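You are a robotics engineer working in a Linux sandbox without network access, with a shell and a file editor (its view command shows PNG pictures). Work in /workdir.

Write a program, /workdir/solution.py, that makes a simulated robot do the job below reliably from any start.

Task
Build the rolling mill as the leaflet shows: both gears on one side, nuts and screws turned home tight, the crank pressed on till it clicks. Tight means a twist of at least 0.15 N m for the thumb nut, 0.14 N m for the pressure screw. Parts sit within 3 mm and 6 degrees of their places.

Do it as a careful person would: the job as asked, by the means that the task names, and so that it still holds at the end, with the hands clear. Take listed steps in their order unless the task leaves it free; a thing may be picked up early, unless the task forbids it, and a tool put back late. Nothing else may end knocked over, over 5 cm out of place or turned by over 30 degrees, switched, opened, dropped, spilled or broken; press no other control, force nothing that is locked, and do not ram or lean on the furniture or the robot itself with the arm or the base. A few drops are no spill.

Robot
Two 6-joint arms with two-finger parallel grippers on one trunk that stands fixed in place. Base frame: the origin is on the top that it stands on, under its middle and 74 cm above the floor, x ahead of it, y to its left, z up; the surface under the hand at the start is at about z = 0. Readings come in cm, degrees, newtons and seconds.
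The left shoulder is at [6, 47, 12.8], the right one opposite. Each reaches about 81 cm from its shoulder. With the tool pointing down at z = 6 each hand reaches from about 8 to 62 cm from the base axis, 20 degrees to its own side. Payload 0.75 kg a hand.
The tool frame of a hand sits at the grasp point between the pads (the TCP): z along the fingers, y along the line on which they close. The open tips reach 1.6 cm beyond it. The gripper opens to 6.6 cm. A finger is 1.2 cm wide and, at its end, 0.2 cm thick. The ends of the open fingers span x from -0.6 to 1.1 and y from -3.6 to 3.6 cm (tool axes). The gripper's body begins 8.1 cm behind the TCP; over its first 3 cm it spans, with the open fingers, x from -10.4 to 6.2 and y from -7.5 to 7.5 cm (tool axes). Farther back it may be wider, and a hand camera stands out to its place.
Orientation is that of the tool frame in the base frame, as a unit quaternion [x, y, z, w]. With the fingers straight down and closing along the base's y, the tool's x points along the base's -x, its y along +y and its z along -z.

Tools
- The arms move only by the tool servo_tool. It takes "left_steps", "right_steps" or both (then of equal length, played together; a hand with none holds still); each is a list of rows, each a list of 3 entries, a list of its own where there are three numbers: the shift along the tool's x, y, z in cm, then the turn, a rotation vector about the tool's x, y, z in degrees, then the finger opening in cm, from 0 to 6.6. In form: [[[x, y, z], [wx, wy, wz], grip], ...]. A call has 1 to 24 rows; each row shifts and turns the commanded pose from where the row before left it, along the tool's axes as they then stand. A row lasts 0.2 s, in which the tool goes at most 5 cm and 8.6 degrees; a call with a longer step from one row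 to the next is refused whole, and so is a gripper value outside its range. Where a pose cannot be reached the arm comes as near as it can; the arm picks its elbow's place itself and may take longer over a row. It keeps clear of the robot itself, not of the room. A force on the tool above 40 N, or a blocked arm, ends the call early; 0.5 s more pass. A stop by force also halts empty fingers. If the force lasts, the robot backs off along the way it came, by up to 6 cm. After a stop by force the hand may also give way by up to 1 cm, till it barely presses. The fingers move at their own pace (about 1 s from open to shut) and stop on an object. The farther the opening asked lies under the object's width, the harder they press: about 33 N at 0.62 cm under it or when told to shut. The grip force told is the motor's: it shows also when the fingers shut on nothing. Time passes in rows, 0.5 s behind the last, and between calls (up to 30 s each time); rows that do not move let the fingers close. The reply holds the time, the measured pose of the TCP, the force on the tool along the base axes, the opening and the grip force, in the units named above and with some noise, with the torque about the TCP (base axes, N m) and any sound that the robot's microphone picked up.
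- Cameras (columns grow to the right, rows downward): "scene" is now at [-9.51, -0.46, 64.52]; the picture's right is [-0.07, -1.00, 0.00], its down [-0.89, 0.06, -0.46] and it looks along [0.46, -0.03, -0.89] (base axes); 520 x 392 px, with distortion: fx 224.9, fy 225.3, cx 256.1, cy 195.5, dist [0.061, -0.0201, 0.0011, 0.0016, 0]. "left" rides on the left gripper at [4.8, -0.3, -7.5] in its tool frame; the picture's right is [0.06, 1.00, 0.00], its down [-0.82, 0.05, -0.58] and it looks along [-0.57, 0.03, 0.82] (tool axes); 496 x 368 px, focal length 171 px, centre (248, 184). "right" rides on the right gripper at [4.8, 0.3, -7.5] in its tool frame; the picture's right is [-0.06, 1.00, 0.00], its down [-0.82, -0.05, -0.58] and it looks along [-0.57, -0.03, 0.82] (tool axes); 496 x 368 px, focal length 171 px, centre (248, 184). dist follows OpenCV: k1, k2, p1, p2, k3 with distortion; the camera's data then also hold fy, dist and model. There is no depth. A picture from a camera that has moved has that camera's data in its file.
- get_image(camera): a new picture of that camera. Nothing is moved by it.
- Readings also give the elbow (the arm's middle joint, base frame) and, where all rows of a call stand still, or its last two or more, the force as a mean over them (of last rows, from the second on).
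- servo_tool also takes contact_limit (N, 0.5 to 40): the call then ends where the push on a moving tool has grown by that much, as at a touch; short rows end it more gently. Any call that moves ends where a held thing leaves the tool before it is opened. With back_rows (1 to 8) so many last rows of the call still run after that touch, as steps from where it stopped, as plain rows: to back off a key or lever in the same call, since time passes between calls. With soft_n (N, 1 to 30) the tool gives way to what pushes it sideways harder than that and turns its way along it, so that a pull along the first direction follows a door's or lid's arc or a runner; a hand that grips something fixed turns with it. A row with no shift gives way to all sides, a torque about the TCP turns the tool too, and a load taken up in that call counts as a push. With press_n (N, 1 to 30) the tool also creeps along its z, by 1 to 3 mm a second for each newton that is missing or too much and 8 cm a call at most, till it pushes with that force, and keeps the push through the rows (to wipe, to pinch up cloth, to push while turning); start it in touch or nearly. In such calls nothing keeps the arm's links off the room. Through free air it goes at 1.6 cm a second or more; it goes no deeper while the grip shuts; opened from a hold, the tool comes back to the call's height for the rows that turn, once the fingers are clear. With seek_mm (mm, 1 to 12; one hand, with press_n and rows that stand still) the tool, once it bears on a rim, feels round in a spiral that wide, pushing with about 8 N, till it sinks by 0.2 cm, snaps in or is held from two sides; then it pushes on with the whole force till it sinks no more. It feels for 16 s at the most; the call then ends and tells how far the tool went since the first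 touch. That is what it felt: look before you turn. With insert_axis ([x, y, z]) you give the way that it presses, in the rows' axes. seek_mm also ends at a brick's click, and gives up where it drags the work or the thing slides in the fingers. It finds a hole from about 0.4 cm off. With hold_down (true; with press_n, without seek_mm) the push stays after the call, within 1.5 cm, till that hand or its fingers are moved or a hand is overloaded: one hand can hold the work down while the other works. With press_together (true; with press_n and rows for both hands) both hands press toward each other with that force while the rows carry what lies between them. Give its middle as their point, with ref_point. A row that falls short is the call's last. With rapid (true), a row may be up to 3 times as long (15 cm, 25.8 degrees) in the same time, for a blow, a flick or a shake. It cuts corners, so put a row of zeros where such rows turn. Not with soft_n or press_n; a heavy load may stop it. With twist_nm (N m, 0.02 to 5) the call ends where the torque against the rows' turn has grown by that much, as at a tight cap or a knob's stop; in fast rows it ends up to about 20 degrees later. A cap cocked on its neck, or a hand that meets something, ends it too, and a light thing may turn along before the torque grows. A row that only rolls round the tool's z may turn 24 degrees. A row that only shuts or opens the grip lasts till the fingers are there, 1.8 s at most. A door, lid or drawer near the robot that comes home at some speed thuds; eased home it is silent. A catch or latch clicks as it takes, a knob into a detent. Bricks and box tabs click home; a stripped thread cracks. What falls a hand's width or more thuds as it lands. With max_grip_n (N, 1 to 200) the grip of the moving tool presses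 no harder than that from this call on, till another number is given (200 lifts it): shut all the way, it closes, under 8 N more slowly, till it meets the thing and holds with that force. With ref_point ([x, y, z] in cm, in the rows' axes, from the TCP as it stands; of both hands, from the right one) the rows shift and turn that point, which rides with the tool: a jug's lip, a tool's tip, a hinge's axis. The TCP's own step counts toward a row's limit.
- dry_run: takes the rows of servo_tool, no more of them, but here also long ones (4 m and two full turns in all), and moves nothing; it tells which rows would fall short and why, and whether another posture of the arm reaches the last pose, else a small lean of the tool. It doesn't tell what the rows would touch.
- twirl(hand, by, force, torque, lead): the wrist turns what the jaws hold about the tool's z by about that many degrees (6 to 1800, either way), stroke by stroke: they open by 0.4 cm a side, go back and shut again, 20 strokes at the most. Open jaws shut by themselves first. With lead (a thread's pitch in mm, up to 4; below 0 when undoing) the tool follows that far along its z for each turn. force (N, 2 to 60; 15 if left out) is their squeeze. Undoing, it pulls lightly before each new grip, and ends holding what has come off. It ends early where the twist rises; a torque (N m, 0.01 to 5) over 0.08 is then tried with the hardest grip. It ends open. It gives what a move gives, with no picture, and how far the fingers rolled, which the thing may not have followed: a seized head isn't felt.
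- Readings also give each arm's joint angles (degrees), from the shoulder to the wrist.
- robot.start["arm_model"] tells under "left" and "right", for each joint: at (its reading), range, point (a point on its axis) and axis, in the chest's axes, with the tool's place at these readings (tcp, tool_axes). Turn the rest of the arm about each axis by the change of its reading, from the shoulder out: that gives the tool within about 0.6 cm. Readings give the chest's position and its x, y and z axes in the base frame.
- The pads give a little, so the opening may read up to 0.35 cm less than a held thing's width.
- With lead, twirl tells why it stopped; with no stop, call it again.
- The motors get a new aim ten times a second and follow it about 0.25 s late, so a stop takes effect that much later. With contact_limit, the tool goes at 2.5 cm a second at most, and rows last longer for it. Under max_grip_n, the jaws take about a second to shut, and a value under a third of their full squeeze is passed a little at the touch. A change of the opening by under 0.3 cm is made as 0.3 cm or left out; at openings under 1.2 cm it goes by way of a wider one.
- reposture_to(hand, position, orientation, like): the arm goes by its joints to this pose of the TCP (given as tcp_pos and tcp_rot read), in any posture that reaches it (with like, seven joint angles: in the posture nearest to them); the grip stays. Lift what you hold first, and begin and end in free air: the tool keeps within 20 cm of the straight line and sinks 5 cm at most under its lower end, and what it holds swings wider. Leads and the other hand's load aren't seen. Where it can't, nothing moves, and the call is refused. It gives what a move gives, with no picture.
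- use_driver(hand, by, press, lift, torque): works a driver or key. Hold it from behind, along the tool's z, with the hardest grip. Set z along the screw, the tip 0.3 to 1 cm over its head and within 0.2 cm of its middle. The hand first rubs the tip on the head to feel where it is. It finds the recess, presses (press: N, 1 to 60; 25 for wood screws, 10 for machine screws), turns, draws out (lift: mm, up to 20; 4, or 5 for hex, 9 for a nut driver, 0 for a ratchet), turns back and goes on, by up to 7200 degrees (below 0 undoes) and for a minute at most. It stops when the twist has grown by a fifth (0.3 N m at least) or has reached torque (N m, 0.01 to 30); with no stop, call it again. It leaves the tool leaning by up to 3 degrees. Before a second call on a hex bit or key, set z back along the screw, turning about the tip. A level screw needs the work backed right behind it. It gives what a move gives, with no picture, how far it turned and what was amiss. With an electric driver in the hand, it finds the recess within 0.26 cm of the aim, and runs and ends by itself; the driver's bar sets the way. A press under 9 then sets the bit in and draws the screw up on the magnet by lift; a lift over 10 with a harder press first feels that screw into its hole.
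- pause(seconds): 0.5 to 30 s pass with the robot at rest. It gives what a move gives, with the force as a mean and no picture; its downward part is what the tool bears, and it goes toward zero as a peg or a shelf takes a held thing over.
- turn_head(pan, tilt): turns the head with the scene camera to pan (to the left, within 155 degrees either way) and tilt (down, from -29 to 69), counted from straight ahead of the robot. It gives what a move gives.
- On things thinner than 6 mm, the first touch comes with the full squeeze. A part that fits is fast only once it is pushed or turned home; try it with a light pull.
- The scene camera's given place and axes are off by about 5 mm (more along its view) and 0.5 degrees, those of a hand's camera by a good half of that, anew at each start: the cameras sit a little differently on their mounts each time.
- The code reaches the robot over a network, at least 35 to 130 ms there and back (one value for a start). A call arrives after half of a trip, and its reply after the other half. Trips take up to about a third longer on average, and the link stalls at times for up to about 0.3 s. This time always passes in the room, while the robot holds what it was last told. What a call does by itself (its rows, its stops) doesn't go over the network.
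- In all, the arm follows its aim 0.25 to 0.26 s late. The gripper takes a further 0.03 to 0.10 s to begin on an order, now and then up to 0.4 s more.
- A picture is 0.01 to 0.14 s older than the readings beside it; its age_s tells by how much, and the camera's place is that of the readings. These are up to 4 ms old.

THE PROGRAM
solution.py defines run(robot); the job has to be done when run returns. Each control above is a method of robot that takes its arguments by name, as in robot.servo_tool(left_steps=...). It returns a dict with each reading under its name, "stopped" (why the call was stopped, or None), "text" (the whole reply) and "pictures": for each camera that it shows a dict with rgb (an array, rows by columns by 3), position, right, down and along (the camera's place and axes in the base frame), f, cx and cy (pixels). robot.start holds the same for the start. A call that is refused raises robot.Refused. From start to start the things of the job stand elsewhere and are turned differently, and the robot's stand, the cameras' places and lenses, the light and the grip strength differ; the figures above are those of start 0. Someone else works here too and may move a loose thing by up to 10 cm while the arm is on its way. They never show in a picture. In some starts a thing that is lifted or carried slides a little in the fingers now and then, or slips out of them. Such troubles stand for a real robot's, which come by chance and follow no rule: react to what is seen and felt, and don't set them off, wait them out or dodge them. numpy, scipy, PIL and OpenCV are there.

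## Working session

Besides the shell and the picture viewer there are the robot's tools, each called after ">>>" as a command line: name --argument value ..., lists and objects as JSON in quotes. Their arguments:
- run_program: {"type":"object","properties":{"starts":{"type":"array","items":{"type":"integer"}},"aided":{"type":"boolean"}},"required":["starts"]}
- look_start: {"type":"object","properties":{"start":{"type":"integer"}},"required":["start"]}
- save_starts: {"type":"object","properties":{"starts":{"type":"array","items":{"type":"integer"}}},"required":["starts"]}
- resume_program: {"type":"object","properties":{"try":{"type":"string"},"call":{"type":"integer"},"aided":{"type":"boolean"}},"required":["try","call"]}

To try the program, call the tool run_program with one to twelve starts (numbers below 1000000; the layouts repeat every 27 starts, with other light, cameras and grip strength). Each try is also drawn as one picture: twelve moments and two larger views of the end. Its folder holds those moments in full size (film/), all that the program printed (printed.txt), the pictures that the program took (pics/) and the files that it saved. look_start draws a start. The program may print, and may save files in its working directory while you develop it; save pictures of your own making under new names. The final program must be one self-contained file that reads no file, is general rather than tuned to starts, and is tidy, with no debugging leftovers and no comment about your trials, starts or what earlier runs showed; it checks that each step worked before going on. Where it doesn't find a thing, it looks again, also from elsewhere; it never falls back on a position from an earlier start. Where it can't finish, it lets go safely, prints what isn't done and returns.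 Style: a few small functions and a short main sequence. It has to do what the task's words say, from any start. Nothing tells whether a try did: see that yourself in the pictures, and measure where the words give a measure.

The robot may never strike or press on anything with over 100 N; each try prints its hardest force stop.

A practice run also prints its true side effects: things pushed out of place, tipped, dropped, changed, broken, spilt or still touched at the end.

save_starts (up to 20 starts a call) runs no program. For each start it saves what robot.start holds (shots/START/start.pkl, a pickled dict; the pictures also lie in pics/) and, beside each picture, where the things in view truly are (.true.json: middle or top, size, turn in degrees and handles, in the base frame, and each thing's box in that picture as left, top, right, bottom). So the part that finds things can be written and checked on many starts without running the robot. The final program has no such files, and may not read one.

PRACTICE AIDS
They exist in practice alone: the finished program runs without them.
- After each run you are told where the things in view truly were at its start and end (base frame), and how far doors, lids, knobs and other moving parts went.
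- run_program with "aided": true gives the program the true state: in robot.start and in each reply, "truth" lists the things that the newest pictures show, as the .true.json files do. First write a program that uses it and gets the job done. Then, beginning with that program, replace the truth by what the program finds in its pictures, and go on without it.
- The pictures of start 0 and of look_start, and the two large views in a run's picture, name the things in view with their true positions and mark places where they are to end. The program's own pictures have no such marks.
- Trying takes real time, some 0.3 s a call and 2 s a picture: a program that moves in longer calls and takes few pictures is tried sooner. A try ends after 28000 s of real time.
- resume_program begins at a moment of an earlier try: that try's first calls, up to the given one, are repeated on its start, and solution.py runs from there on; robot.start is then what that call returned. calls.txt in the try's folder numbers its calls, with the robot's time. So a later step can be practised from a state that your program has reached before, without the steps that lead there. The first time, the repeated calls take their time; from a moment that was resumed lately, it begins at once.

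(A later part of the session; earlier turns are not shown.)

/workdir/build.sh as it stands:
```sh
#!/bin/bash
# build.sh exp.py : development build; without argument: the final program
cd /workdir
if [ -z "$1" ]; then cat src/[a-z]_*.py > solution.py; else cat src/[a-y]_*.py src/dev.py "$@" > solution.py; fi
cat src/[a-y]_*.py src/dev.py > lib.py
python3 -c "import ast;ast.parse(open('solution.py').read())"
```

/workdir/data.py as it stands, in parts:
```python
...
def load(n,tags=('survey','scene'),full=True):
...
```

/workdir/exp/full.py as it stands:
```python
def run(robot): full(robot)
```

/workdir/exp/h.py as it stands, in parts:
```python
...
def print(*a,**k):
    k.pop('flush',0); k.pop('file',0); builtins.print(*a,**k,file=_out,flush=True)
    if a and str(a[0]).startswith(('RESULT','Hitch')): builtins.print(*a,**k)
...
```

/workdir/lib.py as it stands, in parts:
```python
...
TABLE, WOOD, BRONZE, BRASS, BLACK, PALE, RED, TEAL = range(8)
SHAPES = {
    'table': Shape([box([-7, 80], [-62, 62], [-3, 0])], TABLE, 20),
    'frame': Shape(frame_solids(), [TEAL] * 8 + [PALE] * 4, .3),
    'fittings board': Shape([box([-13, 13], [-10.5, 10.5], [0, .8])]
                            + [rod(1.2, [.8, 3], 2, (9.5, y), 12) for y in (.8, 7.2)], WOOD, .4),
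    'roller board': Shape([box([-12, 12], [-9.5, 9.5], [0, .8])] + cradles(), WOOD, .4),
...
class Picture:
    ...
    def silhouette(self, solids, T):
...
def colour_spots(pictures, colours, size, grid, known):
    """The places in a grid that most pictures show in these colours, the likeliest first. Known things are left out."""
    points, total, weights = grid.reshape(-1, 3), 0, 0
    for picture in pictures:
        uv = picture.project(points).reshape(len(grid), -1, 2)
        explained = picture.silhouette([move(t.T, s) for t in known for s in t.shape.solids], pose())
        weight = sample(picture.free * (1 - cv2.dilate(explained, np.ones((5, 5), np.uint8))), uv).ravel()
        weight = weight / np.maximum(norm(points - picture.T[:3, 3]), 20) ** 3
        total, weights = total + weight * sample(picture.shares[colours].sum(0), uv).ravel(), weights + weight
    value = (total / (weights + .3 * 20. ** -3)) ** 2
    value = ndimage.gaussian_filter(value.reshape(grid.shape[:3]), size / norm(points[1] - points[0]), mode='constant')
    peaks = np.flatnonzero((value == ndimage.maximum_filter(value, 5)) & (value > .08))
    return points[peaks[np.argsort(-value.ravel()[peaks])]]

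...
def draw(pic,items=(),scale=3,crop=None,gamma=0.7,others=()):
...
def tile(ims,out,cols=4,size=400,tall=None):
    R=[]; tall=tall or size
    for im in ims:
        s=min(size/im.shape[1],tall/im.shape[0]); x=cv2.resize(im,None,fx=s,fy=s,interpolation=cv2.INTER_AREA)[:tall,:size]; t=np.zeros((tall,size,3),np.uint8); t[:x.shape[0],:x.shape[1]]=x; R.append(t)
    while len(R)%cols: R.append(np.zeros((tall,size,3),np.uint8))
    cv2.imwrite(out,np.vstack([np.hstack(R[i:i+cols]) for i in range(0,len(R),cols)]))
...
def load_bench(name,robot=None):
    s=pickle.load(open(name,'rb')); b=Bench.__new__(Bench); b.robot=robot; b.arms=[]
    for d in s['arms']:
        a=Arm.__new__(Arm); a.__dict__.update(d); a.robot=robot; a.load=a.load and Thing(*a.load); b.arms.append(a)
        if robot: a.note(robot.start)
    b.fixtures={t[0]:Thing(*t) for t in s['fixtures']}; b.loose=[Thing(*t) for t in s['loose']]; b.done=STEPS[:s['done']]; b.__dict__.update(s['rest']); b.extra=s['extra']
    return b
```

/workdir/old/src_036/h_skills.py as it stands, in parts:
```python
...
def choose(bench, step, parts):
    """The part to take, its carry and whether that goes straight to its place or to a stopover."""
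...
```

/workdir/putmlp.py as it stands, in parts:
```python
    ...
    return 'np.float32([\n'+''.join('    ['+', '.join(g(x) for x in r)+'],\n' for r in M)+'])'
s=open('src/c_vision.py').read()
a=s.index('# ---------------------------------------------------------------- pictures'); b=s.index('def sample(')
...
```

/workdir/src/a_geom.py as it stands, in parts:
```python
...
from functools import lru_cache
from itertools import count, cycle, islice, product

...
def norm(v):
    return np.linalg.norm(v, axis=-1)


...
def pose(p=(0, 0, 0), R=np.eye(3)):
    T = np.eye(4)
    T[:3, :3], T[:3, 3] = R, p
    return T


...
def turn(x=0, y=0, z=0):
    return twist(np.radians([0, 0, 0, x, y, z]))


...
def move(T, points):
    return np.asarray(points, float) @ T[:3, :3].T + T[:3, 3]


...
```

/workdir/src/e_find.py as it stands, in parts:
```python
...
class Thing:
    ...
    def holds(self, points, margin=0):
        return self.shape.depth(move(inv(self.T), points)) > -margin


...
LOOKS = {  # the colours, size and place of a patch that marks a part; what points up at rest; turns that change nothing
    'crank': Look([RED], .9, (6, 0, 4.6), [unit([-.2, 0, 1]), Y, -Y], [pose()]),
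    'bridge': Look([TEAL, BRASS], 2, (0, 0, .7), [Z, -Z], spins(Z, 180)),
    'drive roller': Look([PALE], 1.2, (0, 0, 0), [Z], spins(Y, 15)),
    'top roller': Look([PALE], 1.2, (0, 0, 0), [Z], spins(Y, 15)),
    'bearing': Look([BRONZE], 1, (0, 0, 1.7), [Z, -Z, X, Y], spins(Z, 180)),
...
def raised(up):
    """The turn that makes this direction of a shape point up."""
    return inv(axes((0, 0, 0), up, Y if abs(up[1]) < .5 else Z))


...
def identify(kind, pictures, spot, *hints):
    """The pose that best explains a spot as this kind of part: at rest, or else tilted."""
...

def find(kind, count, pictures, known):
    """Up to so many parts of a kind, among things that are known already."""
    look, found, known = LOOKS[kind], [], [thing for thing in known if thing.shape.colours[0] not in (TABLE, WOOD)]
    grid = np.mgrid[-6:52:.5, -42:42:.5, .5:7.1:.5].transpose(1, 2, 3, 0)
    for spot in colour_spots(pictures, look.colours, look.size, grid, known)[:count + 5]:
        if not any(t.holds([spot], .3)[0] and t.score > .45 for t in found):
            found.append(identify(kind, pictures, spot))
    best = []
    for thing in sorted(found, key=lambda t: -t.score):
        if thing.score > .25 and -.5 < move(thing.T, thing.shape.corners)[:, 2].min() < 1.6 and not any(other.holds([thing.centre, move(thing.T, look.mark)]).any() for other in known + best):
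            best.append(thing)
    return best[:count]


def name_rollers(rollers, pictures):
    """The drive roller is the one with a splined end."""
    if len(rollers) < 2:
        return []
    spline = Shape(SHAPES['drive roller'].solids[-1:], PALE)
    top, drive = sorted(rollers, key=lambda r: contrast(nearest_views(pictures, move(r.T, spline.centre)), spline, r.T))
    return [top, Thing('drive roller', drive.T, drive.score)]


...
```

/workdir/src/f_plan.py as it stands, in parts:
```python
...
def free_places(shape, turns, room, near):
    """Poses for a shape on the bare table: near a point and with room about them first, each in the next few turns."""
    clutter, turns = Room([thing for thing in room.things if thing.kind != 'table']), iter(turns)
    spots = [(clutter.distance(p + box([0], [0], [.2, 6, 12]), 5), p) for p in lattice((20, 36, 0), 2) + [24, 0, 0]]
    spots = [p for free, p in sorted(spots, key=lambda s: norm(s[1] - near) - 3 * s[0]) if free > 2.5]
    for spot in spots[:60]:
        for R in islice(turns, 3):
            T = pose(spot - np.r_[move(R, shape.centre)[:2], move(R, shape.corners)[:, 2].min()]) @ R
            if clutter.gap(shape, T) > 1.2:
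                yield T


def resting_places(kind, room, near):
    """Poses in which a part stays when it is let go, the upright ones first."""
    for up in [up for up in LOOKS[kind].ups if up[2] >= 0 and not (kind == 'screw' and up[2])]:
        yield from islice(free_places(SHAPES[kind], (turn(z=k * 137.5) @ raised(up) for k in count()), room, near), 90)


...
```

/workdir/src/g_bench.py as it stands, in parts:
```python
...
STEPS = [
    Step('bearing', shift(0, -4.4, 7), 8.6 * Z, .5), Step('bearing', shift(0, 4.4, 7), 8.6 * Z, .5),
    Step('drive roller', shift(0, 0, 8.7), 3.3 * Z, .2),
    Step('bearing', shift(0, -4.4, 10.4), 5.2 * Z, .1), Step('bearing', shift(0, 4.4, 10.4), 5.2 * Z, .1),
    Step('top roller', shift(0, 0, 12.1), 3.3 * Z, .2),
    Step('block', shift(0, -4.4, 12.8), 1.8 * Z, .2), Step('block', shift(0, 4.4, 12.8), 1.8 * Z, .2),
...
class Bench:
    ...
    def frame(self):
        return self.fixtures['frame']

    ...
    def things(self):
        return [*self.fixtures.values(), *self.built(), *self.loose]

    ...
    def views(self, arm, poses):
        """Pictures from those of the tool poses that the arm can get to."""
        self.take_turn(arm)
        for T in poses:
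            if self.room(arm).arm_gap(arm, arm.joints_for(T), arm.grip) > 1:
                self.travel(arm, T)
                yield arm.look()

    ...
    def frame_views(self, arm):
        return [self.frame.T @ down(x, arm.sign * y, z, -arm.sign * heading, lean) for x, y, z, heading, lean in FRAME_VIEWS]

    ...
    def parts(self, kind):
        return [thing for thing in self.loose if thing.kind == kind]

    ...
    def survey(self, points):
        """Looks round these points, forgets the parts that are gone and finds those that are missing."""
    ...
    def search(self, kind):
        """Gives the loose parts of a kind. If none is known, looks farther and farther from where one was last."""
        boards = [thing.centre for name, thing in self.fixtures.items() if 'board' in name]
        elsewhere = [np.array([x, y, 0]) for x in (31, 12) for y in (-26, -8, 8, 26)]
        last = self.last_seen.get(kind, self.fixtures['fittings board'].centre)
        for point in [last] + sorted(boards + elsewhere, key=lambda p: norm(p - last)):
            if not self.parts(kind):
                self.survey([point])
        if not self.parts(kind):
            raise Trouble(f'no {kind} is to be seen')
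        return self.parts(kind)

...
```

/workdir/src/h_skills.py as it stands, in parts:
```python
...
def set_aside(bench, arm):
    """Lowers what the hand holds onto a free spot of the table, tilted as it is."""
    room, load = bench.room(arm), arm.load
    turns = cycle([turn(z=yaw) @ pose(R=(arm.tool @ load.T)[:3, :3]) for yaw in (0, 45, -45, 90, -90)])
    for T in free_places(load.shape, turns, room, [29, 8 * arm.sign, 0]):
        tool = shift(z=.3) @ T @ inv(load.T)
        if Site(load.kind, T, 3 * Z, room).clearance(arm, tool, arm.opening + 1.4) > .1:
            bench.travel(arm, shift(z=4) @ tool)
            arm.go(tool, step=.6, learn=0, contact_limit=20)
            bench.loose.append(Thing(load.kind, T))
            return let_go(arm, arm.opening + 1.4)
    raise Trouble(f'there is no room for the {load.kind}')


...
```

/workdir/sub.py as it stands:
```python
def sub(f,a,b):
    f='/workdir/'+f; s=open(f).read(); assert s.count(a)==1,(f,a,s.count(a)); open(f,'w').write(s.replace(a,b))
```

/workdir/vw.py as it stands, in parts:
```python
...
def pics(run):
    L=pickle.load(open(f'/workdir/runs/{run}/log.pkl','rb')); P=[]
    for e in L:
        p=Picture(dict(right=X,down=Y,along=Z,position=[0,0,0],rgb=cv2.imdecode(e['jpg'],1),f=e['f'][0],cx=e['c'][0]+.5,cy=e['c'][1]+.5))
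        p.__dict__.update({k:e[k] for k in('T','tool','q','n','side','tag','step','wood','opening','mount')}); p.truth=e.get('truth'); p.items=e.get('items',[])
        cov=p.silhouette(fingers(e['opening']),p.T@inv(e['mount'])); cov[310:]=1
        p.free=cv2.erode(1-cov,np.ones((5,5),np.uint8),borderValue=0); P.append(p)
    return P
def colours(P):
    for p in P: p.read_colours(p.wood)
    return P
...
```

```bash
cd /workdir; export OMP_NUM_THREADS=1 OPENBLAS_NUM_THREADS=1; cat > ed.py <<'E'
from sub import sub
sub('src/a_geom.py','import count, cycle,','import cycle,')
sub('src/f_plan.py',"""!= 'table']), iter(turns)""","""!= 'table']), cycle(turns)""")
sub('src/f_plan.py',"""        yield from islice(free_places(SHAPES[kind], (turn(z=k * 137.5) @ raised(up) for k in count()), room, near), 90)
""","""        turns = [turn(z=k * 137.5) @ raised(up) for k in range(34)]
        yield from islice(free_places(SHAPES[kind], turns, room, near), 90)
""")
sub('src/h_skills.py',"""cycle([turn(z=yaw) @ pose(R=(arm.tool @ load.T)[:3, :3]) for yaw in (0, 45, -45, 90, -90)])""","""[turn(z=yaw) @ pose(R=(arm.tool @ load.T)[:3, :3]) for yaw in (0, 45, -45, 90, -90)]""")
sub('src/c_vision.py','''the likeliest first. Known things are left out."""''','''the likeliest first, besides the known solids."""''')
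sub('src/c_vision.py','''picture.silhouette([move(t.T, s) for t in known for s in t.shape.solids], pose())''','''picture.silhouette(known, pose())''')
s=open('src/e_find.py').read()
a=s.index('def find(kind'); b=s.index('def name_rollers')
s=s[:a]+'''def find(kind, count, pictures, known, frame=None):
    """Up to so many parts of a kind, on the table or else on the frame, among things that are known already."""
    look, found, known = LOOKS[kind], [], [thing for thing in known if thing.shape.colours[0] not in (TABLE, WOOD)]
    if frame:
        grid, highest = np.mgrid[-9:9:.5, -9:9:.5, 2:21:.5].transpose(1, 2, 3, 0) + frame.T[:3, 3], 20
        confusing = look.colours + [BRASS, BRONZE] * (BRASS in look.colours or BRONZE in look.colours)
    else:
        grid, highest, confusing = np.mgrid[-6:52:.5, -42:42:.5, .5:7.1:.5].transpose(1, 2, 3, 0), 1.6, range(8)
    solids = [move(t.T, s) for t in known for s, colour in zip(t.shape.solids, t.shape.colours) if colour in confusing]
    for spot in colour_spots(pictures, look.colours, look.size, grid, solids)[:count + 5]:
        if not any(t.holds([spot], .3)[0] and t.score > .45 for t in found):
            found.append(identify(kind, pictures, spot))
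    best = []
    for thing in sorted(found, key=lambda t: -t.score):
        taken = any(other.holds([thing.centre, move(thing.T, look.mark)]).any() for other in known + best)
        if thing.score > .25 and -.5 < move(thing.T, thing.shape.corners)[:, 2].min() < highest and not taken:
            best.append(thing)
    return best[:count]


'''+s[b:]
open('src/e_find.py','w').write(s)
sub('src/g_bench.py','''        for point in [last] + sorted(boards + elsewhere, key=lambda p: norm(p - last)):
            if not self.parts(kind):
                self.survey([point])
''','''        for k, point in enumerate([last] + sorted(boards + elsewhere, key=lambda p: norm(p - last))):
            if not self.parts(kind):
                self.survey([point])
            if not self.parts(kind) and k == 0:
                pictures = [picture for arm in self.arms for picture in self.views(arm, self.frame_views(arm))]
                self.loose += find(kind, 1, pictures, self.things(), self.frame)
''')
E
python3 ed.py; ./build.sh exp/h.py exp/full.py; cat > t47.py <<'E'
from vw import *
import lib
b=load_bench('runs/038_start14/c598.pkl'); b.done=STEPS[:8]
P=colours([p for p in pics('038_start14') if 588<p.n<=606]); print([p.n for p in P])
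_id=lib.identify
def id_(k,P,s,*h):
    r=_id(k,P,s,*h); print('  spot',s,'->',r.centre,round(r.score,2),r.T[2,:3]); return r
lib.identify=id_
for k in ('bridge','nut','screw','block','bearing','crank'):
    r=find(k,1,P,b.things(),b.frame); print(k,[(t.centre,t.score) for t in r])
    if k=='bridge': B=r
tile([draw(p,[('bridge',t.T) for t in B],2) for p in P],'v/a.png',3,496,368)
E
python3 t47.py
```

```text
[594, 596, 598, 602, 604, 606]
  spot [17.52 -3.82 15.5 ] -> [18.11  0.94 14.73] 0.25 [-0.05  0.12 -0.99]
bridge [(array([18.11,  0.94, 14.73]), np.float64(0.25243636902058814))]
  spot [19.52  4.18 11.5 ] -> [19.74  4.71 12.12] 0.36 [ 0.33  0.27 -0.9 ]
  spot [17.52 -3.32 17.5 ] -> [17.52 -3.32 18.21] 0 [0. 0. 1.]
  spot [19.52 -6.32 12.5 ] -> [19.63 -3.21 11.43] 0.4 [ 0.05  0.19 -0.98]
  spot [17.52  4.68 17.5 ] -> [18.01  4.99 16.65] 0.46 [ 0.35  0.81 -0.47]
  spot [17.02  1.18 19.5 ] -> [17.02  1.18 20.21] 0 [0. 0. 1.]
nut [(array([18.01,  4.99, 16.65]), np.float64(0.45732918676115514))]
  spot [24.52  6.18 15.5 ] -> [24.2  6.3 15.7] 0.21 [ 1. -0.  0.]
  spot [24.02 -5.32 20.  ] -> [25.4  -4.39 20.37] 0.21 [1. 0. 0.]
  spot [20.52 -5.82 20.  ] -> [19.63 -4.43 22.68] 0.17 [-0.  0. -1.]
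  spot [ 9.02  3.18 15.5 ] -> [ 9.02  3.18 18.5 ] 0 [0. 0. 1.]
  spot [ 9.02  0.68 15.  ] -> [ 9.02  0.68 18.  ] 0 [0. 0. 1.]
  spot [ 9.02 -1.82 14.5 ] -> [ 9.02 -1.82 17.5 ] 0 [0. 0. 1.]
screw []
  spot [ 9.02  2.68 14.  ] -> [ 9.02  2.68 15.1 ] 0 [0. 0. 1.]
  spot [17.02  1.68 10.  ] -> [16.84  0.82 10.01] 0.12 [-0.  0.  1.]
  spot [18.02  1.18  6.5 ] -> [17.81  1.07  5.74] 0.13 [-0. -0. -1.]
  spot [18.52  0.68  4.  ] -> [18.74  0.3   4.09] 0.14 [ 1. -0. -0.]
  spot [15.52  2.68 16.5 ] -> [14.97  1.15 15.19] 0.21 [ 0. -0.  1.]
block []
bearing []
crank []
```

View /workdir/v/a.png

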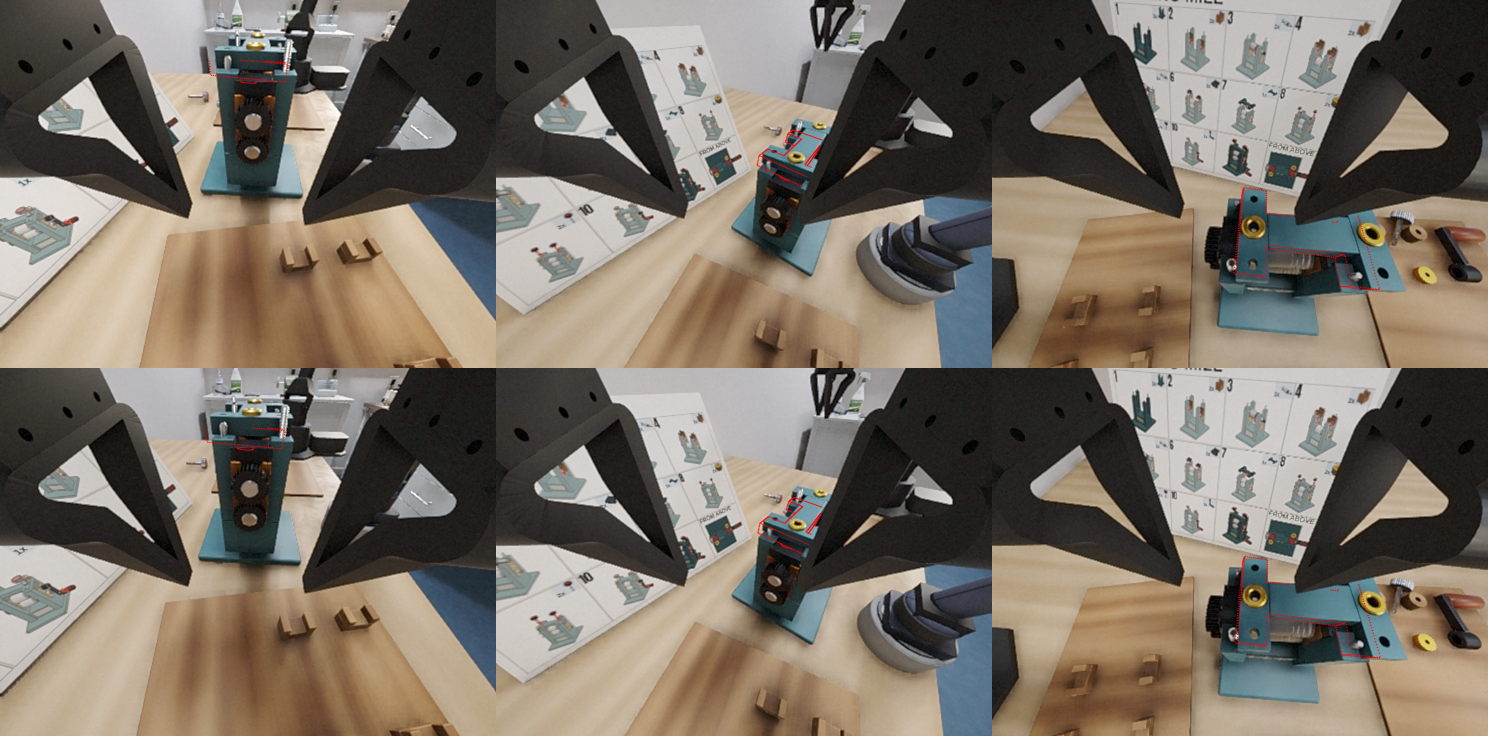

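```bash
cd /workdir; export OMP_NUM_THREADS=1 OPENBLAS_NUM_THREADS=1; cat > ed.py <<'E'
from sub import sub
s=open('src/e_find.py').read()
a=s.index('def find(kind'); b=s.index('def name_rollers')
s=s[:a]+'''def choose(kind, count, pictures, spots, known, least):
    """Up to so many parts of a kind at these spots, apart from each other and from known things."""
    found, best = [], []
    for spot in spots[:count + 5]:
        if not any(thing.holds([spot], .3)[0] and thing.score > .45 for thing in found):
            found.append(identify(kind, pictures, spot))
    for thing in sorted(found, key=lambda t: -t.score):
        taken = any(other.holds([thing.centre, move(thing.T, LOOKS[kind].mark)]).any() for other in known + best)
        if thing.score > least and not taken and move(thing.T, thing.shape.corners)[:, 2].min() > -.5:
            best.append(thing)
    return best


def find(kind, count, pictures, known):
    """Up to so many parts of a kind on the table."""
    look, known = LOOKS[kind], [thing for thing in known if thing.shape.colours[0] not in (TABLE, WOOD)]
    grid = np.mgrid[-6:52:.5, -42:42:.5, .5:7.1:.5].transpose(1, 2, 3, 0)
    spots = colour_spots(pictures, look.colours, look.size, grid, [move(t.T, s) for t in known for s in t.shape.solids])
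    parts = choose(kind, count, pictures, spots, known, .25)
    return [part for part in parts if move(part.T, part.shape.corners)[:, 2].min() < 1.6][:count]


def find_astray(kind, place, pictures, known):
    """A part that lies on the frame, out of its place."""
    look, grid = LOOKS[kind], np.mgrid[-11:11:.5, -12:12:.5, 2:21:.5].transpose(1, 2, 3, 0) + place[:3, 3] * (1 - Z)
    confusing = look.colours + [BRASS, BRONZE] * (BRASS in look.colours or BRONZE in look.colours)
    solids = [move(t.T, s) for t in known for s, colour in zip(t.shape.solids, t.shape.colours) if colour in confusing]
    spots = [move(place, look.mark) + Z, *colour_spots(pictures, look.colours, look.size, grid, solids)]
    return choose(kind, 1, pictures, spots, known, .4)[:1]


'''+s[b:]
open('src/e_find.py','w').write(s)
sub('src/g_bench.py','''find(kind, 1, pictures, self.things(), self.frame)''','''find_astray(kind, self.frame.T @ STEPS[len(self.done)].place, pictures, self.things())''')
E
python3 ed.py; ./build.sh exp/h.py exp/full.py; sed -i "s/r=find(k,1,P,b.things(),b.frame)/r=find_astray(k,b.frame.T@STEPS[8].place,P,b.things())/; s/for k in ('bridge',.*/for k in ('bridge','block'):/" t47.py; python3 t47.py
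```

```text
[594, 596, 598, 602, 604, 606]
  spot [17.52  2.18 17.3 ] -> [17.68  0.92 16.62] 0.53 [ 0. -0.  1.]
  spot [17.52 -4.82 14.5 ] -> [19.09 -2.33 10.84] 0.12 [ 0. -0. -1.]
  spot [26.52  7.68 14.  ] -> [22.03  3.74 11.21] 0.14 [-0.69  0.27 -0.67]
bridge [(array([17.68,  0.92, 16.62]), np.float64(0.5271418724125018))]
  spot [17.52  2.18 18.  ] -> [16.44  0.02 19.44] 0.07 [-0.  1.  0.]
  spot [ 8.02  0.18 13.5 ] -> [ 8.02  0.18 14.6 ] 0 [0. 0. 1.]
  spot [17.02  1.68 10.  ] -> [16.85  0.83 10.01] 0.12 [-0. -0.  1.]
  spot [18.02  1.18  6.5 ] -> [17.81  1.06  5.74] 0.13 [-0. -0. -1.]
  spot [18.52  0.68  4.  ] -> [18.74  0.3   4.1 ] 0.14 [ 1. -0. -0.]
  spot [22.52 -7.82 19.5 ] -> [ 23.16 -11.26  20.91] 0.35 [ 1. -0. -0.]
block []
```

```bash
cd /workdir; ls; wc -l src/*.py exp/h.py exp/full.py; cat build.sh; ls runs | tail -20
```

```text
build.sh
data.py
ed.py
exp
explib.py
geo.py
kin.py
lib.py
mon.sh
mont.py
old
parts.py
pics
putmlp.py
runs
shots
solution.py
src
start0
sub.py
t1.py
t10.py
t11.py
t12.py
t13.py
t14.py
t15.py
t16.py
t17.py
t18.py
t19.py
t2.py
t20.py
t21.py
t22.py
t23.py
t24.py
t25.py
t26.py
t27.py
t28.py
t29.py
t3.py
t30.py
t31.py
t32.py
t33.py
t34.py
t35.py
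t36.py
t37.py
t38.py
t39.py
t4.py
t40.py
t41.py
t42.py
t43.py
t44.py
t45.py
t46.py
t47.py
t5.py
t6.py
t7.py
t8.py
t9.py
v
vw.py
  139 src/a_geom.py
   86 src/b_models.py
  217 src/c_vision.py
  217 src/d_arm.py
   57 src/dev.py
  132 src/e_find.py
  190 src/f_plan.py
  155 src/g_bench.py
  205 src/h_skills.py
  112 src/i_fasten.py
   59 src/y_main.py
   16 src/z_run.py
  123 exp/h.py
    1 exp/full.py
 1709 total
#!/bin/bash
# build.sh exp.py : development build; without argument: the final program
cd /workdir
if [ -z "$1" ]; then cat src/[a-z]_*.py > solution.py; else cat src/[a-y]_*.py src/dev.py "$@" > solution.py; fi
cat src/[a-y]_*.py src/dev.py > lib.py
python3 -c "import ast;ast.parse(open('solution.py').read())"
033_start1
033_start3
033_start4
034_start3
035_start3
036_start1
036_start11
036_start13
036_start2
036_start6
036_start7
037_start7
038_start10
038_start14
038_start15
038_start17
038_start18
038_start22
038_start5
038_start8
```

```bash
cd /workdir; cat src/a_geom.py src/b_models.py
```

```text
"""Builds the rolling mill with two arms. Lengths are in cm; poses are 4x4 matrices."""
from collections import namedtuple
from functools import lru_cache
from itertools import cycle, islice, product

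import cv2
import numpy as np
from scipy import ndimage
from scipy.optimize import least_squares
from scipy.spatial import ConvexHull
from scipy.spatial.transform import Rotation

# ---------------------------------------------------------------- geometry

X, Y, Z = np.eye(3)
RNG = np.random.default_rng(0)


class Trouble(Exception):
    """A step did not work."""


def norm(v):
    return np.linalg.norm(v, axis=-1)


def unit(v):
    return np.asarray(v, float) / np.maximum(norm(v), 1e-12)[..., None]


def angle(a, b):
    return np.degrees(np.arccos(np.clip(unit(a) @ unit(b), -1, 1)))


def pose(p=(0, 0, 0), R=np.eye(3)):
    T = np.eye(4)
    T[:3, :3], T[:3, 3] = R, p
    return T


def twist(d):
    """The pose for a shift and a rotation vector."""
    return pose(d[:3], cv2.Rodrigues(np.array(d[3:], float))[0])


def untwist(T):
    return np.r_[T[:3, 3], Rotation.from_matrix(T[:3, :3]).as_rotvec()]


def shift(x=0, y=0, z=0):
    return pose([x, y, z])


def turn(x=0, y=0, z=0):
    return twist(np.radians([0, 0, 0, x, y, z]))


def inv(T):
    return pose(-T[:3, :3].T @ T[:3, 3], T[:3, :3].T)


def move(T, points):
    return np.asarray(points, float) @ T[:3, :3].T + T[:3, 3]


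def spins(axis, step):
    return [turn(*axis * a) for a in range(0, 360, step)]


def axes(p, z, y):
    """The pose at p with this z axis and its y axis as near to y as can be."""
    x = unit(np.cross(y, z))
    return pose(p, np.c_[x, np.cross(unit(z), x), unit(z)])


def box(xs, ys, zs):
    return np.array([[x, y, z] for x in xs for y in ys for z in zs], float)


def prism(polygon, span, axis):
    return np.vstack([np.insert(np.array(polygon, float), axis, s, 1) for s in span])


def rod(radii, span, axis=2, at=(0, 0), sides=20):
    a = np.arange(sides) * 2 * np.pi / sides
    ring = np.c_[np.cos(a), np.sin(a)] * 2 / (1 + np.cos(np.pi / sides))
    return np.vstack([prism(ring * r + at, [s], axis) for r, s in zip(np.broadcast_to(radii, len(span)), span)])


def mirrored(solids, axis):
    return solids + [s * (1 - 2 * np.eye(3)[axis]) for s in solids]


class Shape:
    """A union of convex solids, each of one colour, with points sampled along its edges."""

    def __init__(self, solids, colours=0, step=.2):
        self.solids, self.corners, self.colours = solids, np.vstack(solids), np.broadcast_to(colours, len(solids))
        self.centre = (self.corners.min(0) + self.corners.max(0)) / 2
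        self.radius = norm(self.corners - self.centre).max()
        self.planes, rows = [], []
        for corners in solids:
            hull = ConvexHull(corners)
            normals = hull.equations[:, :3]
            self.planes.append(np.unique(hull.equations.round(5), axis=0))
            for (f, k), g in np.ndenumerate(hull.neighbors):
                if g > f and normals[f] @ normals[g] < .9999:
                    a, b = corners[np.delete(hull.simplices[f], k)]
                    n = max(1, round(norm(b - a) / step))
                    rows += [[a + (i + .5) / n * (b - a), unit(b - a), normals[f], normals[g]] for i in range(n)]
        p, t, n1, n2 = np.array(rows).transpose(1, 0, 2)
        cos = (n1 * n2).sum(1)[:, None]
        d1, d2 = .02 * unit(cos * n1 - n2), .02 * unit(cos * n2 - n1)
        c1, c2, e1, e2 = (self.depth(p + d) > 0 for d in (d1 + n1 / 200, d2 + n2 / 200, n1 / 40 - d1, n2 / 40 - d2))
        keep = (~c1 & ~c2) | (~c1 & e1) | (~c2 & e2)
        self.edges = np.stack([p, t, n1, n2], 1)[keep]
        self.skin = np.vstack([self.corners, self.edges[:, 0]])
        self.girth = len(self.seen_from(self.centre + [20, 30, 60])[0])

    def depth(self, points):
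        """How deep each point lies inside (negative outside)."""
        return np.max([-(points @ q[:, :3].T + q[:, 3]).max(1) for q in self.planes], 0)

    def hides(self, eye, points):
        points, hit = np.asarray(points), np.zeros(len(points), bool)
        for q in self.planes:
            rate = (points - eye) @ q[:, :3].T
            t = -(q[:, :3] @ eye + q[:, 3] + .015) / np.where(np.abs(rate) < 1e-9, 1e-9, rate)
            hit |= np.where(rate < 0, t, 0).max(1).clip(0) < np.where(rate >= 0, t, 1).min(1).clip(max=1)
        return hit

    def seen_from(self, eye):
        """The edge samples that show from there, and which of them are rims."""
        p, _, n1, n2 = self.edges.transpose(1, 0, 2)
        a, b = (n1 * (eye - p)).sum(1), (n2 * (eye - p)).sum(1)
        k = np.flatnonzero((a * b < 0) | (((n1 * n2).sum(1) < .7) & (np.maximum(a, b) > 0)))
        k = k[~self.hides(eye, p[k])]
        return self.edges[k], (a * b < 0)[k]


# ---------------------------------------------------------------- the kit and the hand

def flanges(z0, z1):
    return mirrored(mirrored([box([1.555, 1.9], [1.07, 1.35], [z0, z1])], 1), 0)


def bearing_solids():
    groove = [(0, .92), (.39, 1.02), (.68, 1.31), (.78, 1.7)]
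    wall = [(.78, 0), (1.555, 0), (1.555, 3.4), (1.03, 3.4), (.78, 3.1)]
    halves = [wall] + [[(p[0], 0), (q[0], 0), p, q] for p, q in zip(groove, groove[1:])]
    return mirrored([prism(h, [-1.35, 1.35], 1) for h in halves], 0) + flanges(0, 3.4)


def roller_solids(end):
    return [rod(1.7, [-2.9, 2.9], 1), rod(.75, [end, 6.08], 1, sides=14), rod(1.77, [6.08, 7.22], 1)]


def frame_solids():
    rounding = ((0, .35), (.1, .1), (.35, 0), (1.05, 0), (1.3, .1), (1.4, .35))
    plate = np.vstack([box([e - 7.5, 7.5 - e], [e - 6.6, 6.6 - e], [z]) for z, e in rounding])
    cheek = [box([-3.58, 3.58], [3.43, 5.37], [1.4, 7])] + mirrored([box([1.62, 3.58], [3.43, 5.37], [7, 15.6])], 0)
    pins = [rod(.3 if x * y < 0 else .25, [15.6, 17.8 if x * y < 0 else 16.6], 2, (x, y), 10)
            for x in (-2.6, 2.6) for y in (-4.4, 4.4)]
    return [plate, box([-3, 3], [-3.43, 3.43], [1.4, 5.2])] + mirrored(cheek, 1) + pins


def cradles():
    return mirrored([box([x + s * .85, x + s * 1.55], [3.6, 5.2], [.8, 3.2]) for x in (-8.5, -2) for s in (-1, 1)], 1)


TABLE, WOOD, BRONZE, BRASS, BLACK, PALE, RED, TEAL = range(8)
SHAPES = {
    'table': Shape([box([-7, 80], [-62, 62], [-3, 0])], TABLE, 20),
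    'frame': Shape(frame_solids(), [TEAL] * 8 + [PALE] * 4, .3),
    'fittings board': Shape([box([-13, 13], [-10.5, 10.5], [0, .8])]
                            + [rod(1.2, [.8, 3], 2, (9.5, y), 12) for y in (.8, 7.2)], WOOD, .4),
    'roller board': Shape([box([-12, 12], [-9.5, 9.5], [0, .8])] + cradles(), WOOD, .4),
    'leaflet': Shape([prism([(-9.65, 0), (-9.35, 0), (5, 26.5), (4.7, 26.5)], [-21, 21], 1),
                      box([-9.4, 9.65], [-21, 21], [0, .3])], PALE, .6),
    'robot': Shape([rod(5, [0, 4]), rod(3.8, [4, 9]), np.vstack([rod(3, [9]), rod(3, [40], 2, (-6, 0))])] + mirrored(
        [move(shift(6, 47) @ turn(z=22.5), rod(10.6, [0, 1], sides=8)), rod([6.5, 6.5, 6], [1, 8, 16], 2, (6, 47), 12)], 1),
        BLACK, .5),
    'bearing': Shape(bearing_solids(), BRONZE, .15),
    'block': Shape([box([-1.555, 1.555], [-1.35, 1.35], [1, 2.2]), box([-.75, .75], [-1.35, 1.35], [0, 1])]
                   + flanges(1, 2.2), BLACK, .15),
    'drive roller': Shape(roller_solids(-6.17) + [rod(.56, [-7.7, -6.17], 1, sides=12)], [PALE, PALE, BLACK, PALE]),
    'top roller': Shape(roller_solids(-5.8), [PALE, PALE, BLACK]),
    'bridge': Shape([box([-1.36, 1.36], [-3.3, 3.3], [0, 1.4])] + mirrored(
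        [box([-3.6, 3.6], [3.3, 5.5], [0, 1.4]), rod(.82, [1.4, 1.8], 2, (0, 4.4), 16)], 1), [TEAL] + [TEAL, BRASS] * 2),
    'nut': Shape([rod(.8, [0, .35], sides=16), rod(1.1, [.35, 1.41], sides=16)]
                 + [rod(.3, [z, z + .03], sides=8) for z in (-.03, 1.41)], BRASS, .15),
    'screw': Shape([rod([.3, .4, .4], [0, .1, 4.8], sides=12), rod(1.5, [4.8, 5.8]), rod(1.22, [5.8, 6])],
                   [PALE, PALE, RED], .15),
    'crank': Shape([rod(1.17, [0, 2.05]), box([1, 6.75], [-.73, .73], [1.13, 1.84]),
                    rod([.8, 1.17, 1.17, .8], [1.9, 2.2, 6.95, 7.25], 2, (6, 0), 16)], [BLACK, BLACK, RED]),
}
SHAPES['bridged frame'] = Shape(frame_solids() + [s + 15.6 * Z for s in SHAPES['bridge'].solids],
                                [*SHAPES['frame'].colours, *SHAPES['bridge'].colours], .3)

FINGER = np.vstack([box([-.15, .88], [0, .06], [1.63]), box([-1.52, 1.67], [.38, 2.06], [-2.53])])
FINGER_ROOT = np.vstack([rod(1, [.38, 6], 1, (.9, -3.8), 12), box([-2.1], [.25, 6], [-3.2]),
                         box([-2.5, 1.9], [.2, 6], [-7])])


def fingers(opening, solids=(FINGER, FINGER_ROOT)):
    return mirrored([s + Y * opening / 2 for s in solids], 1)


@lru_cache(None)
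def hand(opening):
    """What a hand can bump into things with: fingers, rail, two cameras and wrist."""
    root = box([-2.4, 2.8], [.4, 2.7], [-5.5, -8])
    finger = [np.vstack([FINGER, box([-.25, .95], [.22], [1.6])]), np.vstack([FINGER[4:], root])]
    body = [box([-2.7, 2.7], [-7.5, 7.5], [-7.7, -12]), box([2.7, 6.3], [-1.9, 1.9], [-7.3, -11]),
            box([-11.6, -2.7], [-2.3, 2.3], [-8.3, -14]), rod(4, [-12, -23], sides=8)]
    return Shape(fingers(opening, finger) + body, BLACK, .45)


def fingertips(opening):
    """The edges of the fingers that show clearly in their own hand's camera."""
    tips = Shape(fingers(opening, [FINGER]), BLACK, .1)
    x, y, z = tips.edges[:, 0].T
    tips.edges = tips.edges[(z > -2.2) & ~((x > .9) & (np.abs(y) < opening / 2 + .39) & (z < .9))]
    return tips
```

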